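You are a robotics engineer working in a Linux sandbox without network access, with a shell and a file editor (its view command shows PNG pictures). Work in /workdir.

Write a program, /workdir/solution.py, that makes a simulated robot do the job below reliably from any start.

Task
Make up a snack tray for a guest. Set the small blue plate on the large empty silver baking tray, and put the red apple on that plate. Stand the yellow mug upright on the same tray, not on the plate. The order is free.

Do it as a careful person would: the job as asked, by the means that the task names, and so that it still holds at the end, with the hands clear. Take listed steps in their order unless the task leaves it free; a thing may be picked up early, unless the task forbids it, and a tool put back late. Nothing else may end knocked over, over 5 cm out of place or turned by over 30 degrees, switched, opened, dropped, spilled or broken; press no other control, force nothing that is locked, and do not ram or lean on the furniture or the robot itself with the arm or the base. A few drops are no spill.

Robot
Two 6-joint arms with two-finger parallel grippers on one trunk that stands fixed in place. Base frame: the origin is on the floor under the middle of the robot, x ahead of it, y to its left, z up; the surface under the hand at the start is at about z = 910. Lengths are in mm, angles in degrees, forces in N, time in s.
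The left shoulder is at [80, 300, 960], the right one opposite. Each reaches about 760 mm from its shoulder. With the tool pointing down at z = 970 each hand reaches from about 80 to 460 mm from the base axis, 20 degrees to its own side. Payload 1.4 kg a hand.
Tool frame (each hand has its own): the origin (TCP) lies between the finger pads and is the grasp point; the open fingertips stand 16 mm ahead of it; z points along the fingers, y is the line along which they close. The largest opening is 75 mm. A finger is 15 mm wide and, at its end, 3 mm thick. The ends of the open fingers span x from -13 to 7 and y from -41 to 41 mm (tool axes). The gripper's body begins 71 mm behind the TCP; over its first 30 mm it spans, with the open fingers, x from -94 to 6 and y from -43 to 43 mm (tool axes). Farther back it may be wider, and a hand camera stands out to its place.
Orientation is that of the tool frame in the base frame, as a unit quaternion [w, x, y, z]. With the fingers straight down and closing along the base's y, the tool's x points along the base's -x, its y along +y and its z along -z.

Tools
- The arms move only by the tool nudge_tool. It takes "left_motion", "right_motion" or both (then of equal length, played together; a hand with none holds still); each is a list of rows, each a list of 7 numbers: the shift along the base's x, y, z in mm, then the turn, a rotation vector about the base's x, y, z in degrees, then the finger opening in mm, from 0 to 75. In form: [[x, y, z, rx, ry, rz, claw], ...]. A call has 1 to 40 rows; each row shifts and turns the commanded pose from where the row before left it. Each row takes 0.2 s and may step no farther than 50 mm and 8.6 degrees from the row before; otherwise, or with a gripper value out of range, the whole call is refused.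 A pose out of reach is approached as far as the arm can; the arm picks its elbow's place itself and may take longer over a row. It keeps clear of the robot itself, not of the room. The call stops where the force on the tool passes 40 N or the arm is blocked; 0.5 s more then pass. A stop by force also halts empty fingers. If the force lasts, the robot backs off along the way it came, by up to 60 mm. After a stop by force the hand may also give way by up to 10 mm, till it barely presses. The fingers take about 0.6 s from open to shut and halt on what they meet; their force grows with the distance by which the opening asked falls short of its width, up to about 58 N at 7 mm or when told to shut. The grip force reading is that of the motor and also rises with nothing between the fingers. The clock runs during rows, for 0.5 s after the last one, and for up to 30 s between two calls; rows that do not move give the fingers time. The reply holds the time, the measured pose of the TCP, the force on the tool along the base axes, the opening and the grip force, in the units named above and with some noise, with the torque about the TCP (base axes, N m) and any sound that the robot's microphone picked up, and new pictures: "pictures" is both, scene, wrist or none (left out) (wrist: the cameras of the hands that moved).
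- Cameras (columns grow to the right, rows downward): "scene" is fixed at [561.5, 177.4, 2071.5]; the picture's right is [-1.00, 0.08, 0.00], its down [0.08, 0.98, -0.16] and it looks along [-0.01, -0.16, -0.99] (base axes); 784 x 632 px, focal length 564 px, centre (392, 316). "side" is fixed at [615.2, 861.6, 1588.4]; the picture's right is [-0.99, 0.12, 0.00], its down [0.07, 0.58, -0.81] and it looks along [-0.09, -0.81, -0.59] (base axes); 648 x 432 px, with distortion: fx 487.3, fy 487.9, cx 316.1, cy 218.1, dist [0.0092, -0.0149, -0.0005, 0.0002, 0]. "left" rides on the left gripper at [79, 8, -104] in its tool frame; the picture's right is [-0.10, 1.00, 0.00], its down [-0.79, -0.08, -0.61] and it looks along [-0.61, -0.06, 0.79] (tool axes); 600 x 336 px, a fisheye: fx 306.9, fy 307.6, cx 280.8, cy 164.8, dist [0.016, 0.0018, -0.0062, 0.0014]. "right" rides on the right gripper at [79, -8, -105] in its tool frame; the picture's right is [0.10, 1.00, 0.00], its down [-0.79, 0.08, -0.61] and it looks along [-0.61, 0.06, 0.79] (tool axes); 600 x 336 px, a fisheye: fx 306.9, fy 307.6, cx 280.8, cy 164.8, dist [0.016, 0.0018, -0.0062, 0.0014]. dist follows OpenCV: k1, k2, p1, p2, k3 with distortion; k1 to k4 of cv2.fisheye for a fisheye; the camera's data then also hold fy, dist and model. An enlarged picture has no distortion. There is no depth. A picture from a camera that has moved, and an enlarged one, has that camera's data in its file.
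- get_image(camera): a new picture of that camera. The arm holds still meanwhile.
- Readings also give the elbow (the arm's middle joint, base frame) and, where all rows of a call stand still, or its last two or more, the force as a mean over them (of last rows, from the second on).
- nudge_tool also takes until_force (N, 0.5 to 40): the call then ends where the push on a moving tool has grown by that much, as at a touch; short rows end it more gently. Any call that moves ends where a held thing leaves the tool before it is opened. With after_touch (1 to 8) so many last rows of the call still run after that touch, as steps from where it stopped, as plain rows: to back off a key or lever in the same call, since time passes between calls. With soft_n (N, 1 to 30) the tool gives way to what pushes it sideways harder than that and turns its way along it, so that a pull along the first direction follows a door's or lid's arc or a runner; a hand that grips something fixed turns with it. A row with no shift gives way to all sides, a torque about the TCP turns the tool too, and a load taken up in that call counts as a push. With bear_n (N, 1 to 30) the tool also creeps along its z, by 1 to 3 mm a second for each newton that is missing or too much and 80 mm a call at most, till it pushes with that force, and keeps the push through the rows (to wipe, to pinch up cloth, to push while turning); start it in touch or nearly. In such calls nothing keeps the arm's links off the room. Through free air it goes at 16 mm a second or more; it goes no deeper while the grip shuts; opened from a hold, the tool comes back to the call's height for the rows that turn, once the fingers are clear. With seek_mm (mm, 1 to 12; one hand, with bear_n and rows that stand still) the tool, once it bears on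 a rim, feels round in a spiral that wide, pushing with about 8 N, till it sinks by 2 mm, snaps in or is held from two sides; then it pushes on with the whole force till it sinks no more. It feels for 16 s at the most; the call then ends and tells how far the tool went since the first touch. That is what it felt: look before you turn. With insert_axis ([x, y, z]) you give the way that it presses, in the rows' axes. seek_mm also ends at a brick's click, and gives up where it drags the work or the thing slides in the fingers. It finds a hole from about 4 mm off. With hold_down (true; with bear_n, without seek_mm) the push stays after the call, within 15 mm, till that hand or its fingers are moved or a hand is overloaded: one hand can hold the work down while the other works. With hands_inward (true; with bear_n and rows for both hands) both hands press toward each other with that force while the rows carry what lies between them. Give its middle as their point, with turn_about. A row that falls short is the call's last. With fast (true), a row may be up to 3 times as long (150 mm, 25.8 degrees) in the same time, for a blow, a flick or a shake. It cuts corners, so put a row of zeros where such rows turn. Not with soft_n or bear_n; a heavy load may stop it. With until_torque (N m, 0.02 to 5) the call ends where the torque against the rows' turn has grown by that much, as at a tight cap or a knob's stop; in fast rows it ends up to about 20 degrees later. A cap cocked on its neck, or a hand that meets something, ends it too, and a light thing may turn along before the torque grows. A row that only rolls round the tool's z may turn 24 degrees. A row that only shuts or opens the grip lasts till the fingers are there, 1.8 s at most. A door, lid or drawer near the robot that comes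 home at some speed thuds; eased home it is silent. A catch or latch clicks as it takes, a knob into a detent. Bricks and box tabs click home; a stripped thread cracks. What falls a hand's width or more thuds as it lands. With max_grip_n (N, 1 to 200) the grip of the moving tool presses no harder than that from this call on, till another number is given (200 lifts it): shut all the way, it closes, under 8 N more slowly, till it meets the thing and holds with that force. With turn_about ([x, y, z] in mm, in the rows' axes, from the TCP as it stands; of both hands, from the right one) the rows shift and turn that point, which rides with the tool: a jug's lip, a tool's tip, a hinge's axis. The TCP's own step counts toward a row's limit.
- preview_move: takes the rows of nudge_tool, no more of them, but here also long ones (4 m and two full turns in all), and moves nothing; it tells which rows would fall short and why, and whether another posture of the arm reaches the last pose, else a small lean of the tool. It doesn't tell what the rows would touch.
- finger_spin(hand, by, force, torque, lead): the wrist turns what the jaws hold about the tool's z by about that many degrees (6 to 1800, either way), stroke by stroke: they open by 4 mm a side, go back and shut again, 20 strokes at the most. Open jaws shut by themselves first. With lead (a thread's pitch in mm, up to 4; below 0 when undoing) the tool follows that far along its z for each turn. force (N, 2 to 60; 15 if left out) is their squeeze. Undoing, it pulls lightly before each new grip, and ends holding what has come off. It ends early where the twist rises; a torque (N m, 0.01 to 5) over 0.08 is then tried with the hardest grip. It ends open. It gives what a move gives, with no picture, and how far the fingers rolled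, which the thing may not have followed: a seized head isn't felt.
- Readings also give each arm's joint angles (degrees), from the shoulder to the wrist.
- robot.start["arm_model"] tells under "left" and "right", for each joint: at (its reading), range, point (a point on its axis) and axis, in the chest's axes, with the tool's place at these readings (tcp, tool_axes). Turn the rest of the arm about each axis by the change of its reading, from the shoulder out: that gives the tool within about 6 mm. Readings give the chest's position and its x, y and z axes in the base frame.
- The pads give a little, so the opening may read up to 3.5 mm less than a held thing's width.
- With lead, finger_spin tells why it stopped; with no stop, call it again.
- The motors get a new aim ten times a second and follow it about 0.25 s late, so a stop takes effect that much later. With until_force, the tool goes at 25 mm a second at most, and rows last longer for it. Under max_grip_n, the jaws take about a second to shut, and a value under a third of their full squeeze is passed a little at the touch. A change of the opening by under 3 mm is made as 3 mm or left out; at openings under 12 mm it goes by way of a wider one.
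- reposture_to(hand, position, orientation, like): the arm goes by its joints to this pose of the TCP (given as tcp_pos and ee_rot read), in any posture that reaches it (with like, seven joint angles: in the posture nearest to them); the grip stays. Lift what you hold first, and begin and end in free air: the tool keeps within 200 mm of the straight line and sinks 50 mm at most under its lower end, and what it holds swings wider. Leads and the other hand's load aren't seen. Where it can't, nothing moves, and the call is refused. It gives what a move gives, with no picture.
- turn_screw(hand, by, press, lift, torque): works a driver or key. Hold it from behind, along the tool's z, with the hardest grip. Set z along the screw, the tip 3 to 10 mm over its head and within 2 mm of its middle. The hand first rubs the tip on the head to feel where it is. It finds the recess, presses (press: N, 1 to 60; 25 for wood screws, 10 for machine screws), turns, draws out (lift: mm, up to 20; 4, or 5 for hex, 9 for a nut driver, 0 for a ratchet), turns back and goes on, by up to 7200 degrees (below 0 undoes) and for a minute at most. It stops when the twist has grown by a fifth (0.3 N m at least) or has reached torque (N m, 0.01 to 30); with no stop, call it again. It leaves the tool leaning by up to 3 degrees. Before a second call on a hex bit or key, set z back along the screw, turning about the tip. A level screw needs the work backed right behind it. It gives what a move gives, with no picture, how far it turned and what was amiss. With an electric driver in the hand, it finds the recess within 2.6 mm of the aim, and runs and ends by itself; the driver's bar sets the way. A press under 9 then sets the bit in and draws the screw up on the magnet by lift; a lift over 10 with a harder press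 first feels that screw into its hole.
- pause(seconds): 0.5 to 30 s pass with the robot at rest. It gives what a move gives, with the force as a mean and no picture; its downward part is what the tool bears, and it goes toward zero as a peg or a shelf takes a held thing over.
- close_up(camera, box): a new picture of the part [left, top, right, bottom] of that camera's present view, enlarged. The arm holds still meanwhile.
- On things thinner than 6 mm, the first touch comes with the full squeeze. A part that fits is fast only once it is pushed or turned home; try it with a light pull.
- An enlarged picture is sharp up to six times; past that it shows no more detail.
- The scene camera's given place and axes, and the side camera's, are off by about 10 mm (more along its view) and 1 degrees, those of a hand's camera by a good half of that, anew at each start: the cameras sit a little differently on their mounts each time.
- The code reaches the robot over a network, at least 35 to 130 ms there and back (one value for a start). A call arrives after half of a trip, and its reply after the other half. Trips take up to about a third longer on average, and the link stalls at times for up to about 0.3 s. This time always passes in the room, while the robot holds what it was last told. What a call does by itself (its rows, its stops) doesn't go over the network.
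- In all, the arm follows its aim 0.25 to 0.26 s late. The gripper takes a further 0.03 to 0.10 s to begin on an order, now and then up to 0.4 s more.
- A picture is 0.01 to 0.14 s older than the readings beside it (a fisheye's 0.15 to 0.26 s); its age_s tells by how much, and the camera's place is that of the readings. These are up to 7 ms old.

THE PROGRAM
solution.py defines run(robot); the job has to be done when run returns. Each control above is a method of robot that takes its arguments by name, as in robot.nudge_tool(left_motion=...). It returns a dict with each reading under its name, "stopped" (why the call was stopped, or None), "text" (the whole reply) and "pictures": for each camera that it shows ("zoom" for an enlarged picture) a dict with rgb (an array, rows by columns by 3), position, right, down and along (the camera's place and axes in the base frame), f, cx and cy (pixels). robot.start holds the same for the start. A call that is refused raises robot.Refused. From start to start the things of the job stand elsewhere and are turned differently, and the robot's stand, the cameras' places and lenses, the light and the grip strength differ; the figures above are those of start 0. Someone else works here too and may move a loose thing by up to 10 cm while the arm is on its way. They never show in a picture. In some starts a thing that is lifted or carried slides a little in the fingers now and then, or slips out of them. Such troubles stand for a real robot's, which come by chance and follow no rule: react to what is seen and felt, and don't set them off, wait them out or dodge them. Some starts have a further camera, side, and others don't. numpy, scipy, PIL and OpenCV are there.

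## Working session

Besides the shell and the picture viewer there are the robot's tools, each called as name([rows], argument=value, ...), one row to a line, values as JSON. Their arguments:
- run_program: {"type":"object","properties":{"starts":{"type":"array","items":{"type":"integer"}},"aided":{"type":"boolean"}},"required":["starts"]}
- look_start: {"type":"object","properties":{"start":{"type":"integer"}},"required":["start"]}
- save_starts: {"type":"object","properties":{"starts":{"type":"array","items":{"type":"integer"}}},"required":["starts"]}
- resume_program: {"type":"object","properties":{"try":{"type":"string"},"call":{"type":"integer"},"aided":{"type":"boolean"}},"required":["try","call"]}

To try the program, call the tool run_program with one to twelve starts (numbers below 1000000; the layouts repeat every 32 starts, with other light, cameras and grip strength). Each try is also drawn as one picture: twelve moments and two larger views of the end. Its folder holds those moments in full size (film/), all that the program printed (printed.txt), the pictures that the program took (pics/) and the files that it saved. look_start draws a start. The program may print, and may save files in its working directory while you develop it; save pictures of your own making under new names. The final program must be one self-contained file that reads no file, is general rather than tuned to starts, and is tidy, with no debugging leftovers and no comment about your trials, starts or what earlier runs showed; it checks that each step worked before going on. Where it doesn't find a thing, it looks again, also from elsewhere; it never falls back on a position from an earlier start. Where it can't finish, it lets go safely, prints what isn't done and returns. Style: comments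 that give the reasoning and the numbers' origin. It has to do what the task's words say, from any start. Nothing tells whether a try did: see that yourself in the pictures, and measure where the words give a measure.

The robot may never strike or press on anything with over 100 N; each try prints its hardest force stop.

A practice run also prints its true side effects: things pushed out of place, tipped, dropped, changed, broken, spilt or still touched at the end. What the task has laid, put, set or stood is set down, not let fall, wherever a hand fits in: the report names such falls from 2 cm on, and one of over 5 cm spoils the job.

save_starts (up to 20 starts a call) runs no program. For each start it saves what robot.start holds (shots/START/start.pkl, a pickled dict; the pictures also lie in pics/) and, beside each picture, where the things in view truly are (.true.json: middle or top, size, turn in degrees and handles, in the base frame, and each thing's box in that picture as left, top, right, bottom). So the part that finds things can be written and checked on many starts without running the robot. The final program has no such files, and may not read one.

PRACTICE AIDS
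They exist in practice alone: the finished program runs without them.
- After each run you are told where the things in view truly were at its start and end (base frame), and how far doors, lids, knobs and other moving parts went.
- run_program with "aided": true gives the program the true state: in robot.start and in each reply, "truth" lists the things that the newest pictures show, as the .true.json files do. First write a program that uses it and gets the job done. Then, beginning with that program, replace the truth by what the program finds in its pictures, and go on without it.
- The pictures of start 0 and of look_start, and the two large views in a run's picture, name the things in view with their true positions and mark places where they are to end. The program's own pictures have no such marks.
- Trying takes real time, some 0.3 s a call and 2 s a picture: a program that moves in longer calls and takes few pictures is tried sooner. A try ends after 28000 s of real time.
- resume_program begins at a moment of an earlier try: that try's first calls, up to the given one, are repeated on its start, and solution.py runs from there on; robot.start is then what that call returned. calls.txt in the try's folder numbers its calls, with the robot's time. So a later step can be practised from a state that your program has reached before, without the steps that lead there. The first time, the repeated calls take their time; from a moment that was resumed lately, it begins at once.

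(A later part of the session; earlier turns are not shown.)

```bash
cd /workdir; cat dev/p3*.py dev/p4*.py
```

```text
def eased(count):
    """Fractions of a move, one a row, that start and end gently."""
    t = np.arange(1, count + 1) / count
    return t if count < 4 else 0.4 * t + 0.6 * (1 - np.cos(np.pi * t)) / 2


def length_in_rows(a, b, step):
    """Rows that a move between two poses takes at `step` mm a row; the eased middle is 1.35 times the mean."""
    degrees = min(8.0, step / 4 + 2)
    return 1.35 * max(np.linalg.norm(b[0] - a[0]) / step, np.linalg.norm(turn_between(a[1], b[1])) / degrees)


def line(a, b, step):
    """Poses along the straight way from pose a to pose b."""
    count = int(np.ceil(length_in_rows(a, b, step) - 1e-3))
    return [between(a, b, t) for t in eased(count)] if count > 0 else []


class Arm:
    """One arm: its readings, its moves and its camera.

    The joints are soft, so each lags its command by a friction angle against its last motion and by the sag under
    a load. Moves name the poses that the readings should show; both lags are added to the commands.
    """

    # Half the play between a joint's rest coming from one side and from the other, in degrees, taken on the low side.
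    FRICTION = np.array([0.15, 0.5, 0.3, 0.25, 0.3, 0.25])

    def __init__(self, robot, side):
        self.robot, self.side = robot, side
        self.linkage = Linkage(robot.start["arm_model"][side], np.array(robot.start["chest position"]))
        self._read(robot.start)
        self.aim = self.pose
        self.play, self.sag = np.zeros(6), np.zeros(6)
        self.opening = OPEN
        self.sign = 1 if side == "left" else -1
        self.mount = None
        self.offset = np.zeros(3)       # where this hand sees a thing, less where the scene camera sees it

    @property
    def pose(self):
        return self.p, self.R

    def _read(self, reply):
        self.reply = reply
        w, x, y, z = reply[self.side + "_ee_rot"]
        self.p = np.array(reply[self.side + "_tcp_pos"], float)
        self.R = Rotation.from_quat([x, y, z, w]).as_matrix()
        self.q = self.linkage.solve(self.p, self.R)[0]
        self.width = reply[self.side + "_gripper_width"]

    def _play(self, aims, wait=0, **options):
        """Sends commanded poses as rows (50 mm and 8.6 degrees at most, 40 a call), then `wait` still rows."""
        rows, last = [], self.aim
        for aim in aims:
            step = np.concatenate([aim[0] - last[0], turn_between(last[1], aim[1])])
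            parts = int(max(np.linalg.norm(step[:3]) / 49.0, np.linalg.norm(step[3:]) / 8.5)) + 1
            rows += [[*(step / parts).tolist(), float(self.opening)]] * parts
            last = aim
        rows += [[0.0] * 6 + [float(self.opening)]] * wait
        for first in range(0, len(rows), 40):
            try:
                self._read(self.robot.nudge_tool(**{self.side + "_motion": rows[first:first + 40]}, **options))
            except self.robot.Refused as refusal:
                raise Trouble(f"a move of the {self.side} arm was refused: {refusal}")
            if self.reply["stopped"] or "out of reach" in self.reply["text"]:
                # After a stop the robot commands the measured pose.
                self.aim, self.play, self.sag = self.pose, np.zeros(6), np.zeros(6)
                raise Trouble(f"the {self.side} arm stopped: {self.reply['stopped'] or 'out of reach'}")
        self.aim = last

    def follow(self, poses, learn=True):
        """Moves through poses; with learn, what is left of the lag afterwards counts as sag from then on."""
        aims, last = [], self.q
        for pose in poses:
            q = self.linkage.solve(*self.linkage.nearest(*pose))[0]
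            self.play = np.clip(self.play + (q - last) / 0.1, -1, 1)
            aimed = np.clip(q + self.sag + self.FRICTION * self.play, self.linkage.low, self.linkage.high)
            aims.append(self.linkage.pose(aimed))
            last = q
        self._play(aims)
        if learn:
            lag = self.linkage.solve(*self.aim)[0] - self.q
            self.sag = np.clip(lag - self.FRICTION * self.play, -7, 7)

    def settle(self, p, R, within=1.5, step=20.0, tries=3):
        """Goes straight to a pose and corrects until the readings agree with it."""
        p, R = self.linkage.nearest(p, R)
        for _ in range(tries):
            if np.linalg.norm(self.p - p) < within and np.linalg.norm(turn_between(self.R, R)) < within:
                break
            self.follow(line(self.pose, (p, R), step))

    def relax(self):
        """Commands the present pose, so that the arm neither bears a load nor presses on anything."""
        self.play, self.sag = np.zeros(6), np.zeros(6)
        self._play(line(self.aim, self.pose, 8.0))

    def grip(self, opening, **options):
        self.opening = opening
        self._play([], wait=2, **options)

    def by_joints(self, a, b, step):
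        """Poses from a to b with all joints turning evenly, so that every one is within reach."""
        qa, qb = self.linkage.solve(*a)[0], self.linkage.solve(*b)[0]
        coarse = [self.linkage.pose(qa + t * (qb - qa)) for t in np.linspace(0, 1, 5)]
        count = int(sum(length_in_rows(u, v, step) for u, v in zip(coarse, coarse[1:]))) + 1
        return [self.linkage.pose(qa + t * (qb - qa)) for t in eased(count)]

    def picture(self):
        # The still row lets the arm come to rest: a fisheye's picture is up to 0.26 s older than the readings.
        self._play([], wait=1, pictures="wrist")
        return View(self.reply["pictures"][self.side])

    def calibrate(self, views):
        """Finds where the hand's camera sits; views: pictures of the open hand, the last one from here."""
        view = views[-1]
        shift, contrast = mount_error(view, np.mean([v.light for v in views], axis=0), self.p, self.R, self.width)
        self.mount = (self.R.T @ (view.position - self.p) + shift, self.R.T @ view.axes)
        return contrast

    def look(self):
        """A picture of the hand's camera, placed by the calibrated mount, with the hand masked out."""
        view = self.picture()
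        view.position, view.axes = self.p + self.R @ self.mount[0], self.R @ self.mount[1]
        hide_hand(view, self.p, self.R, self.width)
        return view


def revolved(profile):
    """Surface points of a round thing from its (radius, height) profile."""
    ring = heading(np.arange(0, 360, 5.0))
    return np.concatenate([r * ring + h * UP for r, h in profile])


def tray_rim():
    half = np.array([TRAY_SIZE[0], TRAY_SIZE[1], 0]) / 2 - [TRAY_CORNER, TRAY_CORNER, 0]
    ring = heading(np.arange(2.5, 360, 5.0))
    return np.sign(ring) * half + TRAY_CORNER * ring + (TRAY_SIZE[2] - 2) * UP


class Shape:
    """What a thing looks like: its surface about the middle of its foot, and a map of its colour."""

    def __init__(self, name, surface, colour, contrast, mouth=None, glare=np.inf):
        self.name, self.surface, self.colour, self.contrast = name, surface, colour, contrast
        self.mouth = mouth      # the ring round an opening that has another colour
        self.glare = glare      # the height from which a glossy top mirrors the window and shows no colour
        self.middle = UP * (surface[:, 2].max() + surface[:, 2].min()) / 2
        self.radius = np.linalg.norm(surface[:, :2], axis=1).max()

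    def edges(self, view, foot, R, count=90):
        """Points on the thing's outline (own frame) and picture directions that lead out of its colour."""
        loops = [(self.surface, 1.0)] + ([] if self.mouth is None else [(self.mouth, -1.0)])
        points, normals = [], []
        for cloud, sign in loops:
            pixels = view.project(foot + cloud @ R.T)
            order = cv2.convexHull(pixels.astype(np.float32), returnPoints=False)[:, 0]
            order = np.append(order, order[0])
            run = np.append(0, np.cumsum(np.linalg.norm(np.diff(pixels[order], axis=0), axis=1)))
            at = np.linspace(0, run[-1], count, endpoint=False)
            spread = np.column_stack([np.interp(at, run, cloud[order, k]) for k in range(3)])
            pixels = view.project(foot + spread @ R.T)
            along = np.roll(pixels, -1, axis=0) - np.roll(pixels, 1, axis=0)
            normal = unit(along[:, ::-1] * [1, -1] + 1e-9)
            points.append(spread)
            normals.append(normal * sign * np.sign((normal * (pixels - pixels.mean(0))).sum()))
        points, normals = np.concatenate(points), np.concatenate(normals)
        keep = points[:, 2] < self.glare
        if self.mouth is not None and unit(view.position - foot) @ R[:, 2] > 0.75 and view.model != "fisheye":
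            # Seen steeply from afar, a glossy side only mirrors what it stands on; the rim keeps its colour.
            keep = points[:, 2] > self.mouth[0, 2] - 5
        return points[keep], normals[keep]


class Sighting:
    """Where a thing was seen: the middle of its foot, its orientation, and how much of its outline fitted."""

    def __init__(self, shape, foot, R, matched=0.0, visible=0.0):
        self.shape, self.foot, self.R, self.matched, self.visible = shape, foot, R, matched, visible

    def shifted(self, offset):
        return Sighting(self.shape, self.foot + offset, self.R, self.matched, self.visible)

    @property
    def tilt(self):
        return np.degrees(np.arccos(np.clip(self.R[2, 2], -1, 1)))

    @property
    def lean(self):
        """The turn that takes the upright to the thing's own axis."""
        return turn(np.degrees(np.cross(UP, self.R[:, 2])))


def blue(view):
    return np.clip(-view.red - view.warm, 0.0, 0.7) * np.clip(view.light - 3.6, 0, 1)


def red(view):
    """The apple runs from red to orange; the mug's yellow and the pinkish sachets are held down."""
    beyond_orange = np.maximum(view.warm - 2.2 * view.red, 0)
    return np.clip(view.red + 0.4 * np.minimum(view.warm, 0.9) - 0.6 * beyond_orange, 0.25, 1.1)


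def yellow(view):
    """Wood has about equal red and warm ratios; lettuce has a negative red one."""
    return np.clip(view.warm - view.red + 3 * np.minimum(view.red + 0.02, 0), -0.05, 0.6)


def metal(view):
    """The tray's rim mirrors the white ceiling and window, so it is less red than the wood."""
    return -np.clip(view.red, -0.1, 0.35)


def fit_outline(view, start, freedom, reaches, pivot=None):
    """Moves a shape until its outline lies on colour edges of the picture.

    freedom: how far (mm, degrees) x, y, z and the turns about them are likely to be from `start`.
    reaches: how far (mm) to look for the edge in each round.
    pivot: the point about which it turns, if not its middle.
    """
    shape = start.shape
    colour = shape.colour(view)
    freedom = np.maximum(np.array(freedom, float), 1e-3)
    scale = view.pixels_per_mm(start.foot + shape.middle)
    blur = max(1.0, 0.7 * scale)
    pivot = start.foot + start.R @ shape.middle if pivot is None else pivot
    x = np.zeros(6)

    def placed(x):
        change = turn(x[3:] * freedom[3:])
        return pivot + x[:3] * freedom[:3] + change @ (start.foot - pivot), change @ start.R

    for reach in reaches:
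        foot, R = placed(x)
        points, normals = shape.edges(view, foot, R)
        pixels = view.project(foot + points @ R.T)
        span = max(reach * scale, 2.0)
        offsets = np.arange(-np.ceil(span + 2 * blur), np.ceil(span + 2 * blur) + 0.1, 0.5)
        across = pixels[:, None] + offsets[:, None] * normals[:, None]
        fall = -ndimage.gaussian_filter1d(sample(colour, across), 2 * blur, axis=1, order=1) * 5 * blur
        fall *= ndimage.minimum_filter1d(view.shows(across), int(4 * blur) | 1, axis=1)
        best = np.argmax(fall * np.exp(-0.5 * (offsets / span) ** 2) * (np.abs(offsets) <= span), axis=1)
        strength = fall[np.arange(len(best)), best] / shape.contrast
        shown = view.shows(pixels + 2 * blur * normals) & view.shows(pixels - 2 * blur * normals)
        use = shown & (strength > 0.5)
        if use.sum() < 12:
            return Sighting(shape, foot, R)
        found = (pixels + offsets[best, None] * normals)[use]
        weight = np.sqrt(np.minimum(strength[use], 1.5) / 1.5)
        slack = max(0.3 * span, 1.0 * scale, 0.8)

        def misses(x):
            foot, R = placed(x)
            return ((view.project(foot + points[use] @ R.T) - found) * normals[use]).sum(1)

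        def residuals(x):
            # Far misses count less (Cauchy), and neighbouring points share their errors, hence the half.
            m = misses(x) / slack
            return np.concatenate([0.5 * weight * np.sign(m) * np.sqrt(np.log1p(m * m)) * 2, x])

        x = optimize.least_squares(residuals, x, method="lm", max_nfev=80).x
    close = np.abs(misses(x)) < max(1.8 * scale, 1.2)
    return Sighting(shape, *placed(x), close.sum() / max(shown.sum(), 1), shown.mean())


def likely_places(view, shape, places, R, count):
    """Those of the given foot places at which the shape's outline best parts its colour from the rest."""
    colour = shape.colour(view)
    scale = view.pixels_per_mm(places.mean(0) + shape.middle)
    size = int(4 * scale) | 1
    inner = cv2.dilate(cv2.blur(colour, (3, 3)), np.ones((size, size), np.uint8))
    outer = cv2.blur(colour, (size, size))
    # To save time, only the places are scored at which a dozen points of the surface meet the most colour.
    probes = 0.9 * (shape.surface[::len(shape.surface) // 12 + 1] - shape.middle) + shape.middle
    tint = sample(inner * (view.hidden == 0), view.project(places[:, None] + probes @ R.T)).mean(1)
    places = places[np.argsort(-tint)[:6000]]
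    score = np.zeros(len(places))
    cell = np.floor(places[:, :2] / 80) @ [1, 1000]       # the outline changes with the place
    for key in np.unique(cell):
        here = cell == key
        points, normals = shape.edges(view, places[here].mean(0), R, 36)
        pixels = view.project(places[here, None] + points @ R.T)
        inside, outside = pixels - 2.5 * scale * normals, pixels + 7 * scale * normals
        shown = view.shows(inside) & view.shows(outside)
        step = np.minimum(sample(inner, inside) - sample(outer, outside), 2.5 * shape.contrast)
        score[here] = (step * shown).sum(1) / np.maximum(shown.sum(1), 0.5 * len(points))
    best = []
    while len(best) < count and score.max() > 0.35 * shape.contrast:
        best.append(places[score.argmax()])
        score[np.linalg.norm(places - best[-1], axis=1) < 20] = 0
    return best


def grid(low, high, z, step=4.0):
    x, y = np.mgrid[low[0]:high[0]:step, low[1]:high[1]:step]
    return np.column_stack([x.ravel(), y.ravel(), np.full(x.size, z)])


def find(view, shape, places, freedom, R=np.eye(3), least=0.5):
    """The best sighting of a shape among the given foot places, or None."""
    fits = [fit_outline(view, Sighting(shape, place, R), freedom, (9, 6, 4, 3, 3))
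            for place in likely_places(view, shape, places, R, 3)]
    fits = [fit for fit in fits if fit.matched >= least and fit.visible >= 0.3]
    return max(fits, key=lambda fit: fit.matched * np.sqrt(fit.visible), default=None)


def turned_to_handle(view, mug):
    """The mug's sighting with its x along the handle."""
    ways = heading(np.arange(0, 360, 5.0))
    loop = HANDLE[:, :1] * ways[:, None] + HANDLE[:, 1:] * UP
    pixels = view.project(mug.foot + loop @ mug.R.T)
    body = np.zeros_like(view.hidden)
    outline = view.project(mug.foot + (MUG.surface * [1.1, 1.1, 1]) @ mug.R.T)
    cv2.fillConvexPoly(body, cv2.convexHull(outline.round().astype(np.int32)), 1)
    shown = view.shows(pixels) & (sample(body, pixels) == 0)
    size = int(4 * view.pixels_per_mm(mug.foot)) | 1
    colour = sample(cv2.dilate(yellow(view), np.ones((size, size), np.uint8)), pixels)
    wood = np.median(colour[shown]) if shown.any() else 0.0
    # What is hidden may be the handle: it counts a little, so that it wins where no handle shows.
    score = np.where(shown, np.minimum((colour - wood) / 0.3, 1.0), 0.25).mean(1)
    score = ndimage.gaussian_filter1d(score, 1.0, mode="wrap")
    return Sighting(MUG, mug.foot, mug.R @ turn([0, 0, 5.0 * score.argmax()]), mug.matched, mug.visible)


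def find_clutter(view, known):
    """Upright cylinders (x, y, radius, top) over the green and yellow things that are not part of the job."""
    step = 4.0
    tint, shown, xy = top_view(view, view.warm - view.red, TOP + 25, step)
    light, redness = (top_view(view, image, TOP + 25, step)[0] for image in (view.light, view.red))
    coloured = (tint > np.median(tint[shown]) + 0.22) & (light > 3.9) & shown
    for shape, radius in ((MUG, 100), (APPLE, 40)):       # the mug's rim is far above the level that is looked at
        if shape in known:
            coloured &= apart(xy, known[shape].foot[:2]) > radius
    coloured = ndimage.binary_dilation(ndimage.binary_opening(coloured), iterations=1)
    # The green lettuce is 46 mm high; the two yellow biscuits on their board end at 32.
    patches, count = ndimage.label(coloured)
    green = np.append(False, ndimage.mean(redness, patches, np.arange(1, count + 1)) < 0)[patches]
    rows = np.dstack([xy, np.full(green.shape, 6.0), TOP + np.where(green, 46, 32)])
    return rows[::2, ::2][coloured[::2, ::2]]


def top_view(view, image, z, step):
    """An image of this view as seen from straight above at height z, over the work area; rows run along x."""
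    x, y = np.mgrid[AREA[0][0]:AREA[1][0]:step, AREA[0][1]:AREA[1][1]:step]
    pixels = view.project(np.stack([x, y, np.full(x.shape, float(z))], -1))
    return sample(image, pixels), view.shows(pixels), np.stack([x, y], -1)


def is_dark(view, light):
    """The stone board and the robot have less than 40 % of the brightness of the wood that fills most of a picture."""
    return light < np.percentile(view.light, 70) - 0.9


def find_tray(view, height_freedom=0):
    """The tray: a bright rectangle of its size whose rim is less red and more streaked than the wood round it."""
    step, z = 3.0, TOP + TRAY_SIZE[2]
    light, shown, xy = top_view(view, view.light, z, step)
    grey = top_view(view, metal(view), z, step)[0]
    streaks = np.minimum(ndimage.gaussian_gradient_magnitude(light, 0.7), 0.15)
    rimlike = ((grey + 1.5 * streaks) * shown + -0.2 * ~shown).astype(np.float32)
    dark = (is_dark(view, light) | ~shown).astype(np.float32)
    k = np.arange(-85, 86) * step
    offsets = np.stack(np.meshgrid(k, k, indexing="ij"), -1)
    best = (-1.0, None)
    for yaw in np.arange(-90.0, 90.0, 3.0):
        depth = tray_depth(offsets @ turn([0, 0, yaw])[:2, :2])
        rim, beyond, floor = (depth > 0) & (depth < 12), (depth < -5) & (depth > -15), depth > 20
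        score = (cv2.filter2D(rimlike, -1, rim / rim.sum() - beyond / beyond.sum())
                 - 0.3 * cv2.filter2D(dark, -1, floor / floor.sum()))
        if score.max() > best[0]:
            place = xy.reshape(-1, 2)[score.argmax()]
            best = (score.max(), Sighting(TRAY, np.append(place, TOP), turn([0, 0, yaw])))
    # The tray scores 0.15 or more where it is in full view, anything else about half of that.
    return fit_outline(view, best[1], [10, 10, height_freedom, 0, 0, 3], (8, 5, 4)) if best[0] > 0.09 else None


def tray_depth(local):
    """How far points (tray's own x, y) lie inside its outer edge; negative outside."""
    d = np.abs(local[..., :2]) - (np.array(TRAY_SIZE[:2]) / 2 - TRAY_CORNER)
    return TRAY_CORNER - np.linalg.norm(np.maximum(d, 0), axis=-1) - np.minimum(d.max(-1), 0)


PLATE = Shape("plate", revolved([(75, 17.5)]), blue, 0.12)
APPLE = Shape("apple", revolved([(19, 0), (29.3, 17), (32.7, 34), (28.5, 51), (19, 59.5)]), red, 0.12, glare=52)
MUG = Shape("mug", revolved([(36, 0)] + [(40, h) for h in np.linspace(6, 91, 8)]), yellow, 0.12,
            mouth=revolved([(36, 91)]))
TRAY = Shape("tray", tray_rim(), metal, 0.06)
# The middle line of the mug's handle: distance from the mug's axis, height.
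HANDLE = np.array([(50, 78), (59, 77), (67, 71), (71, 60), (71, 48), (68, 36), (60, 26), (50, 22)], float)
```

```bash
cd /workdir; cat dev/p5*.py dev/p6*.py
```

```text
# A finger's outline as its hand's camera sees it, from the pad's back edge round the tip to the outer face:
# tool x, distance from the pad's face, tool z. Traced in pictures of the open hand.
FINGER_OUTLINE = np.array([(-22, 0, -4), (-8, 0, 11.2), (-4, 0, 14.7), (5, 0, 15), (6, 2, 16), (6, 3.5, 14),
                           (6, 7.7, -10), (6, 15.6, -30)])
# The finger as solid slices: tool z, back edge (tool x), thickness. The front edge stays at x = 6.
FINGER_SLICES = np.array([(15, -6, 3.5), (2, -16, 5.5), (-10, -28, 8), (-34, -48, 17.5), (-50, -62, 25),
                          (-54, -94, 26), (-71, -94, 26)])


def finger_slices(width, side, heights):
    """Corners of one finger's cross-sections at these tool z."""
    z, back, thick = FINGER_SLICES[::-1].T
    return np.array([[(x, side * (width / 2 + y), h) for x in (6, np.interp(h, z, back))
                      for y in (0, np.interp(h, z, thick))] for h in heights])


def hide_hand(view, p, R, width):
    """Marks the hand's own fingers and rail in the picture of its camera."""
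    rail = np.array([(x, y, z) for x in (-94, 8) for y in np.linspace(-60, 60, 7) for z in (-62, -95)])
    parts = [rail]
    for side in (-1, 1):
        slices = finger_slices(width, side, np.arange(16.0, -72, -8))
        parts += [np.concatenate(pair) for pair in zip(slices, slices[1:])]
    for part in parts:
        cv2.fillConvexPoly(view.hidden, cv2.convexHull(view.project(p + part @ R.T).round().astype(np.int32)), 1)
    view.hidden = cv2.dilate(view.hidden, np.ones((7, 7), np.uint8))


def mount_error(view, light, p, R, width):
    """How far (tool axes) a hand's camera sits from its stated place, judged by its dark fingertips.

    light: mean brightness of pictures taken at this opening, in which only the fingers stay put.
    Returns the shift and the mean contrast along the worse of the two fingers.
    """
    run = np.append(0, np.cumsum(np.linalg.norm(np.diff(FINGER_OUTLINE, axis=0), axis=1)))
    at = np.sort(np.append(np.linspace(0, run[-1], 26), np.linspace(run[3], run[5], 6)))
    outline = np.column_stack([np.interp(at, run, FINGER_OUTLINE[:, k]) for k in range(3)]) + [0, width / 2, 0]
    points = p + np.array([outline * [1, -1, 1], outline]) @ R.T
    pixels = view.project(points)
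    normals = unit(np.gradient(pixels, axis=1)[..., ::-1] * [1, -1])
    normals *= np.sign((normals * (pixels - pixels.mean(1, keepdims=True))).sum((1, 2)))[:, None, None]

    def contrast(shifts, gap):
        pixels = view.project(points - (shifts @ view.axes.T)[:, None, None])
        step = sample(light, pixels + gap * normals) - sample(light, pixels - gap * normals)
        return np.tanh(step / 0.8).mean(2)

    best = np.zeros(3)
    for reach, count, gap in ((18.0, 10, 3.5), (3.0, 5, 1.5), (0.8, 4, 1.0)):
        k = np.linspace(-reach, reach, 2 * count + 1)
        shifts = best + np.stack(np.meshgrid(k, k, 1.8 * k), -1).reshape(-1, 3)
        best = shifts[contrast(shifts, gap).sum(1).argmax()]
    return R.T @ view.axes @ best, contrast(best[None], 2.0).min()


def hand_balls(width, sign):
    """A hand (sign: 1 left, -1 right) as balls in the tool frame: middles and radii; surface points have none."""
    fingers = [finger_slices(width, side, [15, 4, -8, -21, -34, -48, -56, -71]) for side in (-1, 1)]
    fingers += [(f[3:, :2] + f[3:, 2:]) / 2 for f in fingers]
    rail = np.column_stack(combinations([-94, -69, -44, -19, 6], [-43, 43], [-71, -86, -101]))
    ends = np.column_stack(combinations([-94, 6], [-15, 15], [-71, -101]))
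    points = np.concatenate([f.reshape(-1, 3) for f in fingers] + [rail, ends])
    # The motor lies on the roll axis, 44 mm beside the TCP; the camera is a 20 mm cube on a stalk.
    balls = np.array([(-44, 0, -120, 36), (-44, 0, -145, 36), (-44, 0, -170, 36), (15, 0, -128, 10),
                      (48, 0, -118, 12), (82, 8 * sign, -108, 17)], float)
    return np.concatenate([points, balls[:, :3]]), np.append(np.zeros(len(points)), balls[:, 3])


# The opening on the way to a thing and from it: the plate's leaves its lower finger clear of the surface, the
# mug's leaves 17 mm to either side of its wall.
OPENINGS = {PLATE: 20.0, MUG: 40.0, APPLE: OPEN}
# Openings that mean a hold: the 5 to 7 mm of the crockery and the apple's 64 to 67, less what the pads give.
HELD_WIDTHS = {PLATE: (1.5, 12.0), MUG: (1.5, 16.0), APPLE: (30.0, 72.0)}
# Distances before the grasp at which the hand looks; at the last one the fingertips are just short of the thing.
LOOKS = {PLATE: (85, 40, 22), MUG: (80, 42), APPLE: (85, 48, 22)}
# Room left under a carried thing: about as much as it can sink in the grip before it leaves the fingers.
# With the tray's 18 mm rim that keeps it under the 50 mm from which a fall does harm.
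HEADROOM = {PLATE: 22.0, MUG: 28.0, APPLE: 18.0}
STRETCH = 130.0     # a load is looked at again after this far at most
# (radius, height) rings of each thing's lower side; the first is the ring it stands on.
UNDERSIDES = {PLATE: [(45, 0), (60, 8), (75, 16)], APPLE: [(12, 0), (26, 10), (33, 28)], MUG: [(37, 0), (40, 45)]}


class Table:
    """What stands on the worktop, as one camera sees it."""

    def __init__(self, tray, things, clutter=(), floor=TOP):
        self.tray, self.things, self.clutter, self.floor = tray, things, np.reshape(clutter, (-1, 4)), floor

    def shifted(self, offset):
        return Table(self.tray.shifted(offset), {s: t.shifted(offset) for s, t in self.things.items()},
                     self.clutter + [offset[0], offset[1], 0, offset[2]], self.floor + offset[2])

    def without(self, shape):
        return Table(self.tray, {s: t for s, t in self.things.items() if s is not shape}, self.clutter, self.floor)

    def depth(self, points):
        """How far points lie inside the tray's outer edge."""
        return tray_depth((points - self.tray.foot) @ self.tray.R)

    def cylinders(self):
        """Upright cylinders (x, y, radius, top) that hold everything but the tray."""
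        rows = [(*t.foot[:2], s.radius, t.foot[2] + s.surface[:, 2].max()) for s, t in self.things.items()]
        if MUG in self.things:
            mug = self.things[MUG]
            rows += [(*(mug.foot + r * mug.R[:, 0])[:2], 10.0, mug.foot[2] + HANDLE[0, 1] + 6) for r in (52, 67)]
        return np.concatenate([np.reshape(rows, (-1, 4)), self.clutter])

    def gap(self, points, slack=0.0):
        """Distance from each point to the nearest thing, the tray's rim or the worktop (taken `slack` lower)."""

        def to_block(beside, above):
            return np.hypot(np.maximum(beside, 0), np.maximum(above, 0)) + np.minimum(np.maximum(beside, above), 0)

        flat = points.reshape(-1, 3)
        depth, height = self.depth(flat), flat[:, 2] - self.floor
        gap = np.minimum(to_block(np.maximum(-depth, depth - TRAY_WALL), height - TRAY_SIZE[2]), height + slack)
        if PLATE in self.things:        # a dish, so that fingers may reach into it
            plate = self.things[PLATE].foot
            out = apart(flat, plate)
            top = plate[2] + np.interp(out, [UNDERSIDES[PLATE][0][0], PLATE.radius], [PLATE_FLOOR, 19])
            gap = np.minimum(gap, to_block(out - PLATE.radius, flat[:, 2] - top))
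        for x, y, radius, top in self.without(PLATE).cylinders():
            near = np.flatnonzero((flat[:, 2] < top + 100) & (np.abs(flat[:, 1] - y) < radius + 100))
            beside = np.hypot(flat[near, 0] - x, flat[near, 1] - y) - radius
            gap[near] = np.minimum(gap[near], to_block(beside, flat[near, 2] - top))
        return gap.reshape(points.shape[:-1])


class Load:
    """A thing in the hand: its foot and orientation in the tool frame."""

    def __init__(self, thing, p, R):
        self.shape, self.foot, self.axes = thing.shape, R.T @ (thing.foot - p), R.T @ thing.R

    def at(self, p, R):
        return Sighting(self.shape, p + R @ self.foot, R @ self.axes)

    def underside(self):
        """Points (tool frame) that would touch first when it is carried."""
        ring = heading(np.arange(0, 360, 20.0))
        points = np.concatenate([r * ring + h * UP for r, h in UNDERSIDES[self.shape]])
        if self.shape is MUG:
            points = np.concatenate([points, [(r + 5, 0, h - 5) for r, h in HANDLE[3:]]])
        return self.foot + points @ self.axes.T


def shortfall(value, wanted):
    """Cost of having less than a wanted margin: 0 with all of it, 1 with none, steeply more below none."""
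    return (np.maximum(wanted - value, 0) / wanted) ** 2 + 2.0 * np.maximum(-value, 0)


def clearance(arm, p, R, width, table, slack=0.0):
    """For each tool pose, the least distance from the hand and arm to anything on the worktop."""
    middles, radii = hand_balls(width, arm.sign)
    hand = p[:, None] + middles @ R.transpose(0, 2, 1)
    elbow, pitch, _ = arm.linkage.joints(arm.linkage.solve(p, R)[0])
    # The elbow's housing stands 65 mm out from its axis; the forearm tapers from it to 40.
    forearm = elbow[:, None] + np.linspace(0, 1, 7)[:, None] * (pitch - elbow)[:, None]
    return np.minimum((table.gap(hand, slack) - radii).min(1),
                      (table.gap(forearm) - [65, 50, 40, 40, 40, 40, 40]).min(1))


def cheapest(arm, shape, p, R, way, cost, table, wanted, keep):
    """Adds to each pose's cost its want of reach and of clearance, there and along `way`; sorts by the sum.

    The room of 14 degrees or 28 mm is for what a closer look may still change. Only the `keep` best poses by
    reach are tested for clearance. At the plate one fingertip has to come within 2 mm of the surface.
    """
    stations = [p + t * way for t in (0.0, 0.33, 0.66, 1.0)]
    cost = cost + 2 * shortfall(arm.linkage.solve(p, R)[1], 14) + shortfall(arm.linkage.solve(stations[-1], R)[1], 6)
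    order = np.argsort(cost)[:keep]
    slack = 12.0 if shape is PLATE else 0.0
    gap = np.min([clearance(arm, s[order], R[order], OPENINGS[shape], table, slack) for s in stations], axis=0)
    cost = cost[order] + 3 * shortfall(gap, wanted)
    return order[np.argsort(cost)], np.sort(cost)


class Grasp:
    """A way to take a thing: the tool's pose and way back out, relative to the thing's foot and upright."""

    def __init__(self, offset, R, way, cost):
        self.offset, self.R, self.way, self.cost = offset, R, way, cost

    def pose(self, thing, back=0.0):
        """Tool pose `back` mm before the grasp. A thing that stands flat shows the hand which way is truly up."""
        return thing.foot + thing.lean @ (self.offset + back * self.way), thing.lean @ self.R


def way_out(shape, R):
    """Direction in which the hand leaves a thing: back along the fingers, from the mug's rim more upward."""
    return unit(UP - R[..., 2]) if shape is MUG else -R[..., 2]


def grasps(arm, thing, table):
    """Ways to take a thing, the best first; of those that hold it alike only the best."""
    ahead = bearing(thing.foot - arm.linkage.foot)
    shape = thing.shape
    if shape is PLATE:
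        # The rim is a cone that slopes by 30 degrees: one finger goes under it at that slope, 18 mm deep and
        # 5 mm below it. The pads' middle is 5 mm off the TCP, and a rim that is held off its middle rolls.
        yaw, tilt, roll = combinations(ahead + np.arange(-70, 71, 7.0), [60.0], [-90.0, 90.0])
        R = tool_axes(yaw, tilt, roll)
        across = R[..., 1] * np.sign(R[:, 2:, 1])
        offset = -75 * heading(yaw) + 17 * UP + 3 * R[..., 2] + (OPENINGS[PLATE] / 2 - 5) * across + 5 * R[..., 0]
        # The camera is best on the robot's inner side, where nothing tall stands.
        cost, kind = ((yaw - ahead) / 70) ** 2 + 0.3 * (R[:, 1, 0] * arm.sign > 0), roll
    elif shape is MUG:
        # The mug is wider than the fingers open, so they pinch its wall where it runs along their tilt, with the
        # tips 24 mm below the rim. The inner finger's edges then meet the rim evenly on both sides.
        yaw, tilt, side = combinations(ahead + np.arange(-70, 71, 10.0), np.arange(10, 59, 4.0), [-1.0, 1.0])
        R = tool_axes(yaw, tilt, 0 * yaw)
        middle = 24 * (np.tan(np.radians(45 - tilt)) - np.tan(np.radians(tilt))) / 2
        offset = 38 * heading(yaw + 90 * side) + (92 - 24) * UP - 0.7 * middle[:, None] * heading(yaw) - 15 * R[..., 2]
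        from_handle = np.abs(wrap(yaw + 90 * side - bearing(thing.R[:, 0])))
        cost = ((yaw - ahead) / 100) ** 2 + ((tilt - 20) / 30) ** 2 + shortfall(from_handle - 35, 40)
        kind = 2 * tilt + side
    else:
        # The apple is 64 to 67 mm wide and the fingers open 75: the pads go round its middle. At full stretch the
        # fingertips, 15 mm ahead of the TCP, do; a roll then swings the camera out from under the hand.
        yaw, tilt, roll, short = combinations(ahead + np.arange(-60, 61, 10.0), np.arange(22, 71, 3.0),
                                              np.arange(-40, 41, 10.0), [-3.0, 5.0, 12.0])
        R = tool_axes(yaw, tilt, roll)
        offset = 31 * UP + np.interp(short, [-3, 12], [6, -3])[:, None] * R[..., 0] - short[:, None] * R[..., 2]
        cost = ((yaw - ahead) / 120) ** 2 + ((tilt - 25) / 80) ** 2 + (roll / 90) ** 2 + ((short + 3) / 14) ** 2
        kind = tilt
    way = way_out(shape, R)
    # Up to 7 degrees, a lean is the error of the arm's readings, which the worktop shares.
    lean = thing.lean if thing.tilt > 7 else np.eye(3)
    order, cost = cheapest(arm, shape, thing.foot + offset @ lean.T, lean @ R, LOOKS[shape][0] * way, cost,
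                           table.without(shape), 14, keep=2000)
    firsts = np.sort(np.unique(kind[order], return_index=True)[1])
    return [Grasp(offset[order[k]], R[order[k]], way[order[k]], cost[k]) for k in firsts]


def tray_spots(table, least_depth):
    """Places on the tray's floor, 10 mm apart, at least so far inside its outer edge."""
    x, y = combinations(np.arange(-190, 191, 10.0), np.arange(-130, 131, 10.0))
    spots = table.tray.foot + np.column_stack([x, y, np.full(x.size, TRAY_FLOOR)]) @ table.tray.R.T
    return spots[table.depth(spots) >= least_depth]


def mug_spot_cost(table, spots, plates, shoulder, apple_follows):
    """Cost of the mug at each spot (columns) with the plate at each of its places (rows).

    It should have 30 mm to the plate and to the tray's wall, twice what the aim may be off. Beyond 470 mm from
    the shoulder the hand can't stay steep enough for a firm pinch.
    """
    beside = apart(spots, plates[:, None]) - PLATE.radius - MUG.radius
    cost = (2 * shortfall(beside - 6, 30) + 2 * shortfall(table.depth(spots) - TRAY_WALL - MUG.radius - 4, 26)
            + (np.maximum(apart(spots, shoulder) - 470, 0) / 150) ** 2)
    if apple_follows:
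        # The hand that brings the apple lies low over the 220 mm behind it, on the way and most of all at the plate.
        hindrance = 0
        for t in (0.0, 0.25, 0.5):
            apples = (plates + t * (table.things[APPLE].foot - plates))[:, None]
            toward = unit((shoulder - apples) * [1, 1, 0])
            along = np.clip(((spots - apples) * toward).sum(-1), 0, 220)
            aside = apart(spots, apples + along[..., None] * toward)
            hindrance = np.maximum(hindrance, (1 - t) * (np.maximum(110 - aside, 0) / 110) ** 2)
        cost = cost + hindrance * (1 + (apart(plates, shoulder) / 600) ** 6)[:, None]
    return cost


def spots_for(shape, table, shoulder, apple_follows):
    """Places where a thing may be set down, and their costs; shoulder: that of the arm for the mug and apple."""
    if shape is APPLE:
        # The plate's floor is flat for 45 mm round its middle, so the apple may stand a little toward the arm.
        plate = table.things[PLATE].foot
        off = np.array([0.0, 8.0, 16.0])
        return plate + PLATE_FLOOR * UP + off[:, None] * unit((shoulder - plate) * [1, 1, 0]), (off / 22) ** 2
    mug_spots = tray_spots(table, TRAY_WALL + MUG.radius + 6)
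    if shape is MUG:
        plate = table.things[PLATE].foot if PLATE in table.things else table.tray.foot
        spots, cost = mug_spots, mug_spot_cost(table, mug_spots, plate[None], shoulder, apple_follows)[0]
    else:
        # The plate has to leave a good spot for the mug, and to lie where the apple can easily be brought.
        spots = tray_spots(table, PLATE.radius + 14)
        cost = (1.5 * shortfall(table.depth(spots) - PLATE.radius - 10, 30)
                + (np.maximum(apart(spots, shoulder) - 560, 0) / 100) ** 2
                + mug_spot_cost(table, mug_spots, spots, shoulder, apple_follows).min(1))
    for x, y, radius, _ in table.without(shape).without(PLATE).cylinders():
        cost = cost + 2 * shortfall(apart(spots, np.array([x, y, 0])) - radius - shape.radius - 5, 20)
    best = np.argsort(cost)[:40]
    return spots[best], cost[best]


def placing(arm, load, spots, spot_cost, table, last=None):
    """The best tool pose at which the load stands on one of the spots, and its cost; last: the pose chosen before."""
    shape = load.shape
    # The tool's orientation with the load upright and the fingers pointing along the base's x.
    upright = load.axes.T
    upright = turn([0, 0, -bearing(upright[:, 2])]) @ upright
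    # Leaning the load (its far side down) lifts the hand off the tray's rim; it rocks flat as it is let go.
    # The mug would only tip from about 40 degrees on, and the apple can't leave the dish.
    leans, banks, tolerated = {PLATE: ([0.0, 3, 6, 9, 12], [0.0], 14), MUG: ([-12.0, -6, 0, 6, 12], [0.0], 6),
                               APPLE: (np.arange(-18, 25, 6.0), np.arange(-24, 25, 12.0), 18)}[shape]
    spot, swing, lean, bank = combinations(np.arange(len(spots)), np.arange(-70, 71, 7.0), leans, banks)
    yaw = bearing((spots[spot] - arm.linkage.foot).T) + swing
    R = turn(yaw[:, None] * UP) @ turn(np.column_stack([bank, lean, 0 * lean])) @ upright
    slant = np.hypot(lean, bank)
    p = spots[spot] + UNDERSIDES[shape][0][0] * np.sin(np.radians(slant))[:, None] * UP - R @ load.foot
    cost = spot_cost[spot] + (swing / 110) ** 2 + (slant / tolerated) ** 2
    if last is not None:        # small changes of the picture shouldn't send the hand to and fro
        cost = cost + np.minimum(apart(p, last[0]) / 100 + np.linalg.norm(R - last[1], axis=(1, 2)) / 2, 0.6)
    if shape is MUG:
        handle = spots[spot] + (HANDLE[:, 0].max() + 5) * R @ load.axes[:, 0]
        cost = cost + shortfall(table.depth(handle) + 15, 35)
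        for x, y, radius, _ in table.cylinders():
            cost = cost + shortfall(apart(handle, np.array([x, y, 0])) - radius - 5, 20)
    order, cost = cheapest(arm, shape, p, R, 50 * way_out(shape, R), cost, table, 8 if shape is PLATE else 14, keep=600)
    return (p[order[0]], R[order[0]]), cost[0]


def at_level(arm, pose, z):
    return arm.linkage.nearest(np.append(pose[0][:2], z), pose[1])


def route(arm, goal, table):
    """The lowest way of an empty hand to a pose that clears the things on the worktop: up, across and down."""
    best = (-np.inf, None)
    for level in max(arm.p[2], goal[0][2]) + np.arange(0, 120, 10.0):
        a, b = at_level(arm, arm.pose, level), at_level(arm, goal, level)
        path = line(arm.pose, a, 35) + arm.by_joints(a, b, 45) + line(b, goal, 30)
        p, R = stacked([arm.pose] + path)
        # The 28 mm cover the cameras' error and the arm's straying; near its ends a way can't be clearer than they are.
        spare = clearance(arm, p, R, max(arm.width, arm.opening), table) - 28
        excused = np.minimum(*(min(spare[k], 0) - 2 + 0.25 * np.linalg.norm(p - p[k], axis=1) for k in (0, -1)))
        worst = (spare - np.minimum(excused, 0)).min()
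        if worst >= 0:
            return path
        if worst > best[0] + 1:
            best = (worst, path)
    return best[1]


def stretch(arm, load, goal, table):
    """The next part of a load's way to over `goal`, as low as it can be: poses, and whether it is the last part.

    It runs straight, so that the load stays upright, but bends aside where that saves lifting it over something.
    """
    parts = np.ceil(max(apart(arm.p, goal[0]), 1.0) / STRETCH)
    p, R = between(arm.pose, goal, 1 / parts)
    options = []
    for aside in (0.0,) if parts == 1 else (0.0, -25.0, 25.0, -50.0, 50.0):
        end = (arm.p + turn(aside * UP) @ (p - arm.p), R)
        for level in goal[0][2] + np.arange(16, 170, 4.0):
            a, b = at_level(arm, arm.pose, level), at_level(arm, end, level)
            across = [a] + line(a, b, 22)
            ps, Rs = stacked(across)
            # 10 mm to all sides, and the rest of the headroom below.
            sunk = ps[:, None] + load.underside() @ Rs.transpose(0, 2, 1) - (HEADROOM[load.shape] - 10) * UP
            if table.gap(sunk).min() >= 10 and clearance(arm, ps, Rs, arm.width, table).min() >= 14:
                break
        options.append((max(level - goal[0][2], 45) + 0.5 * apart(b[0], goal[0]), line(arm.pose, a, 16) + across))
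        if level - goal[0][2] <= 50 and aside == 0:
            break
    return min(options, key=lambda option: option[0])[1], parts == 1
```

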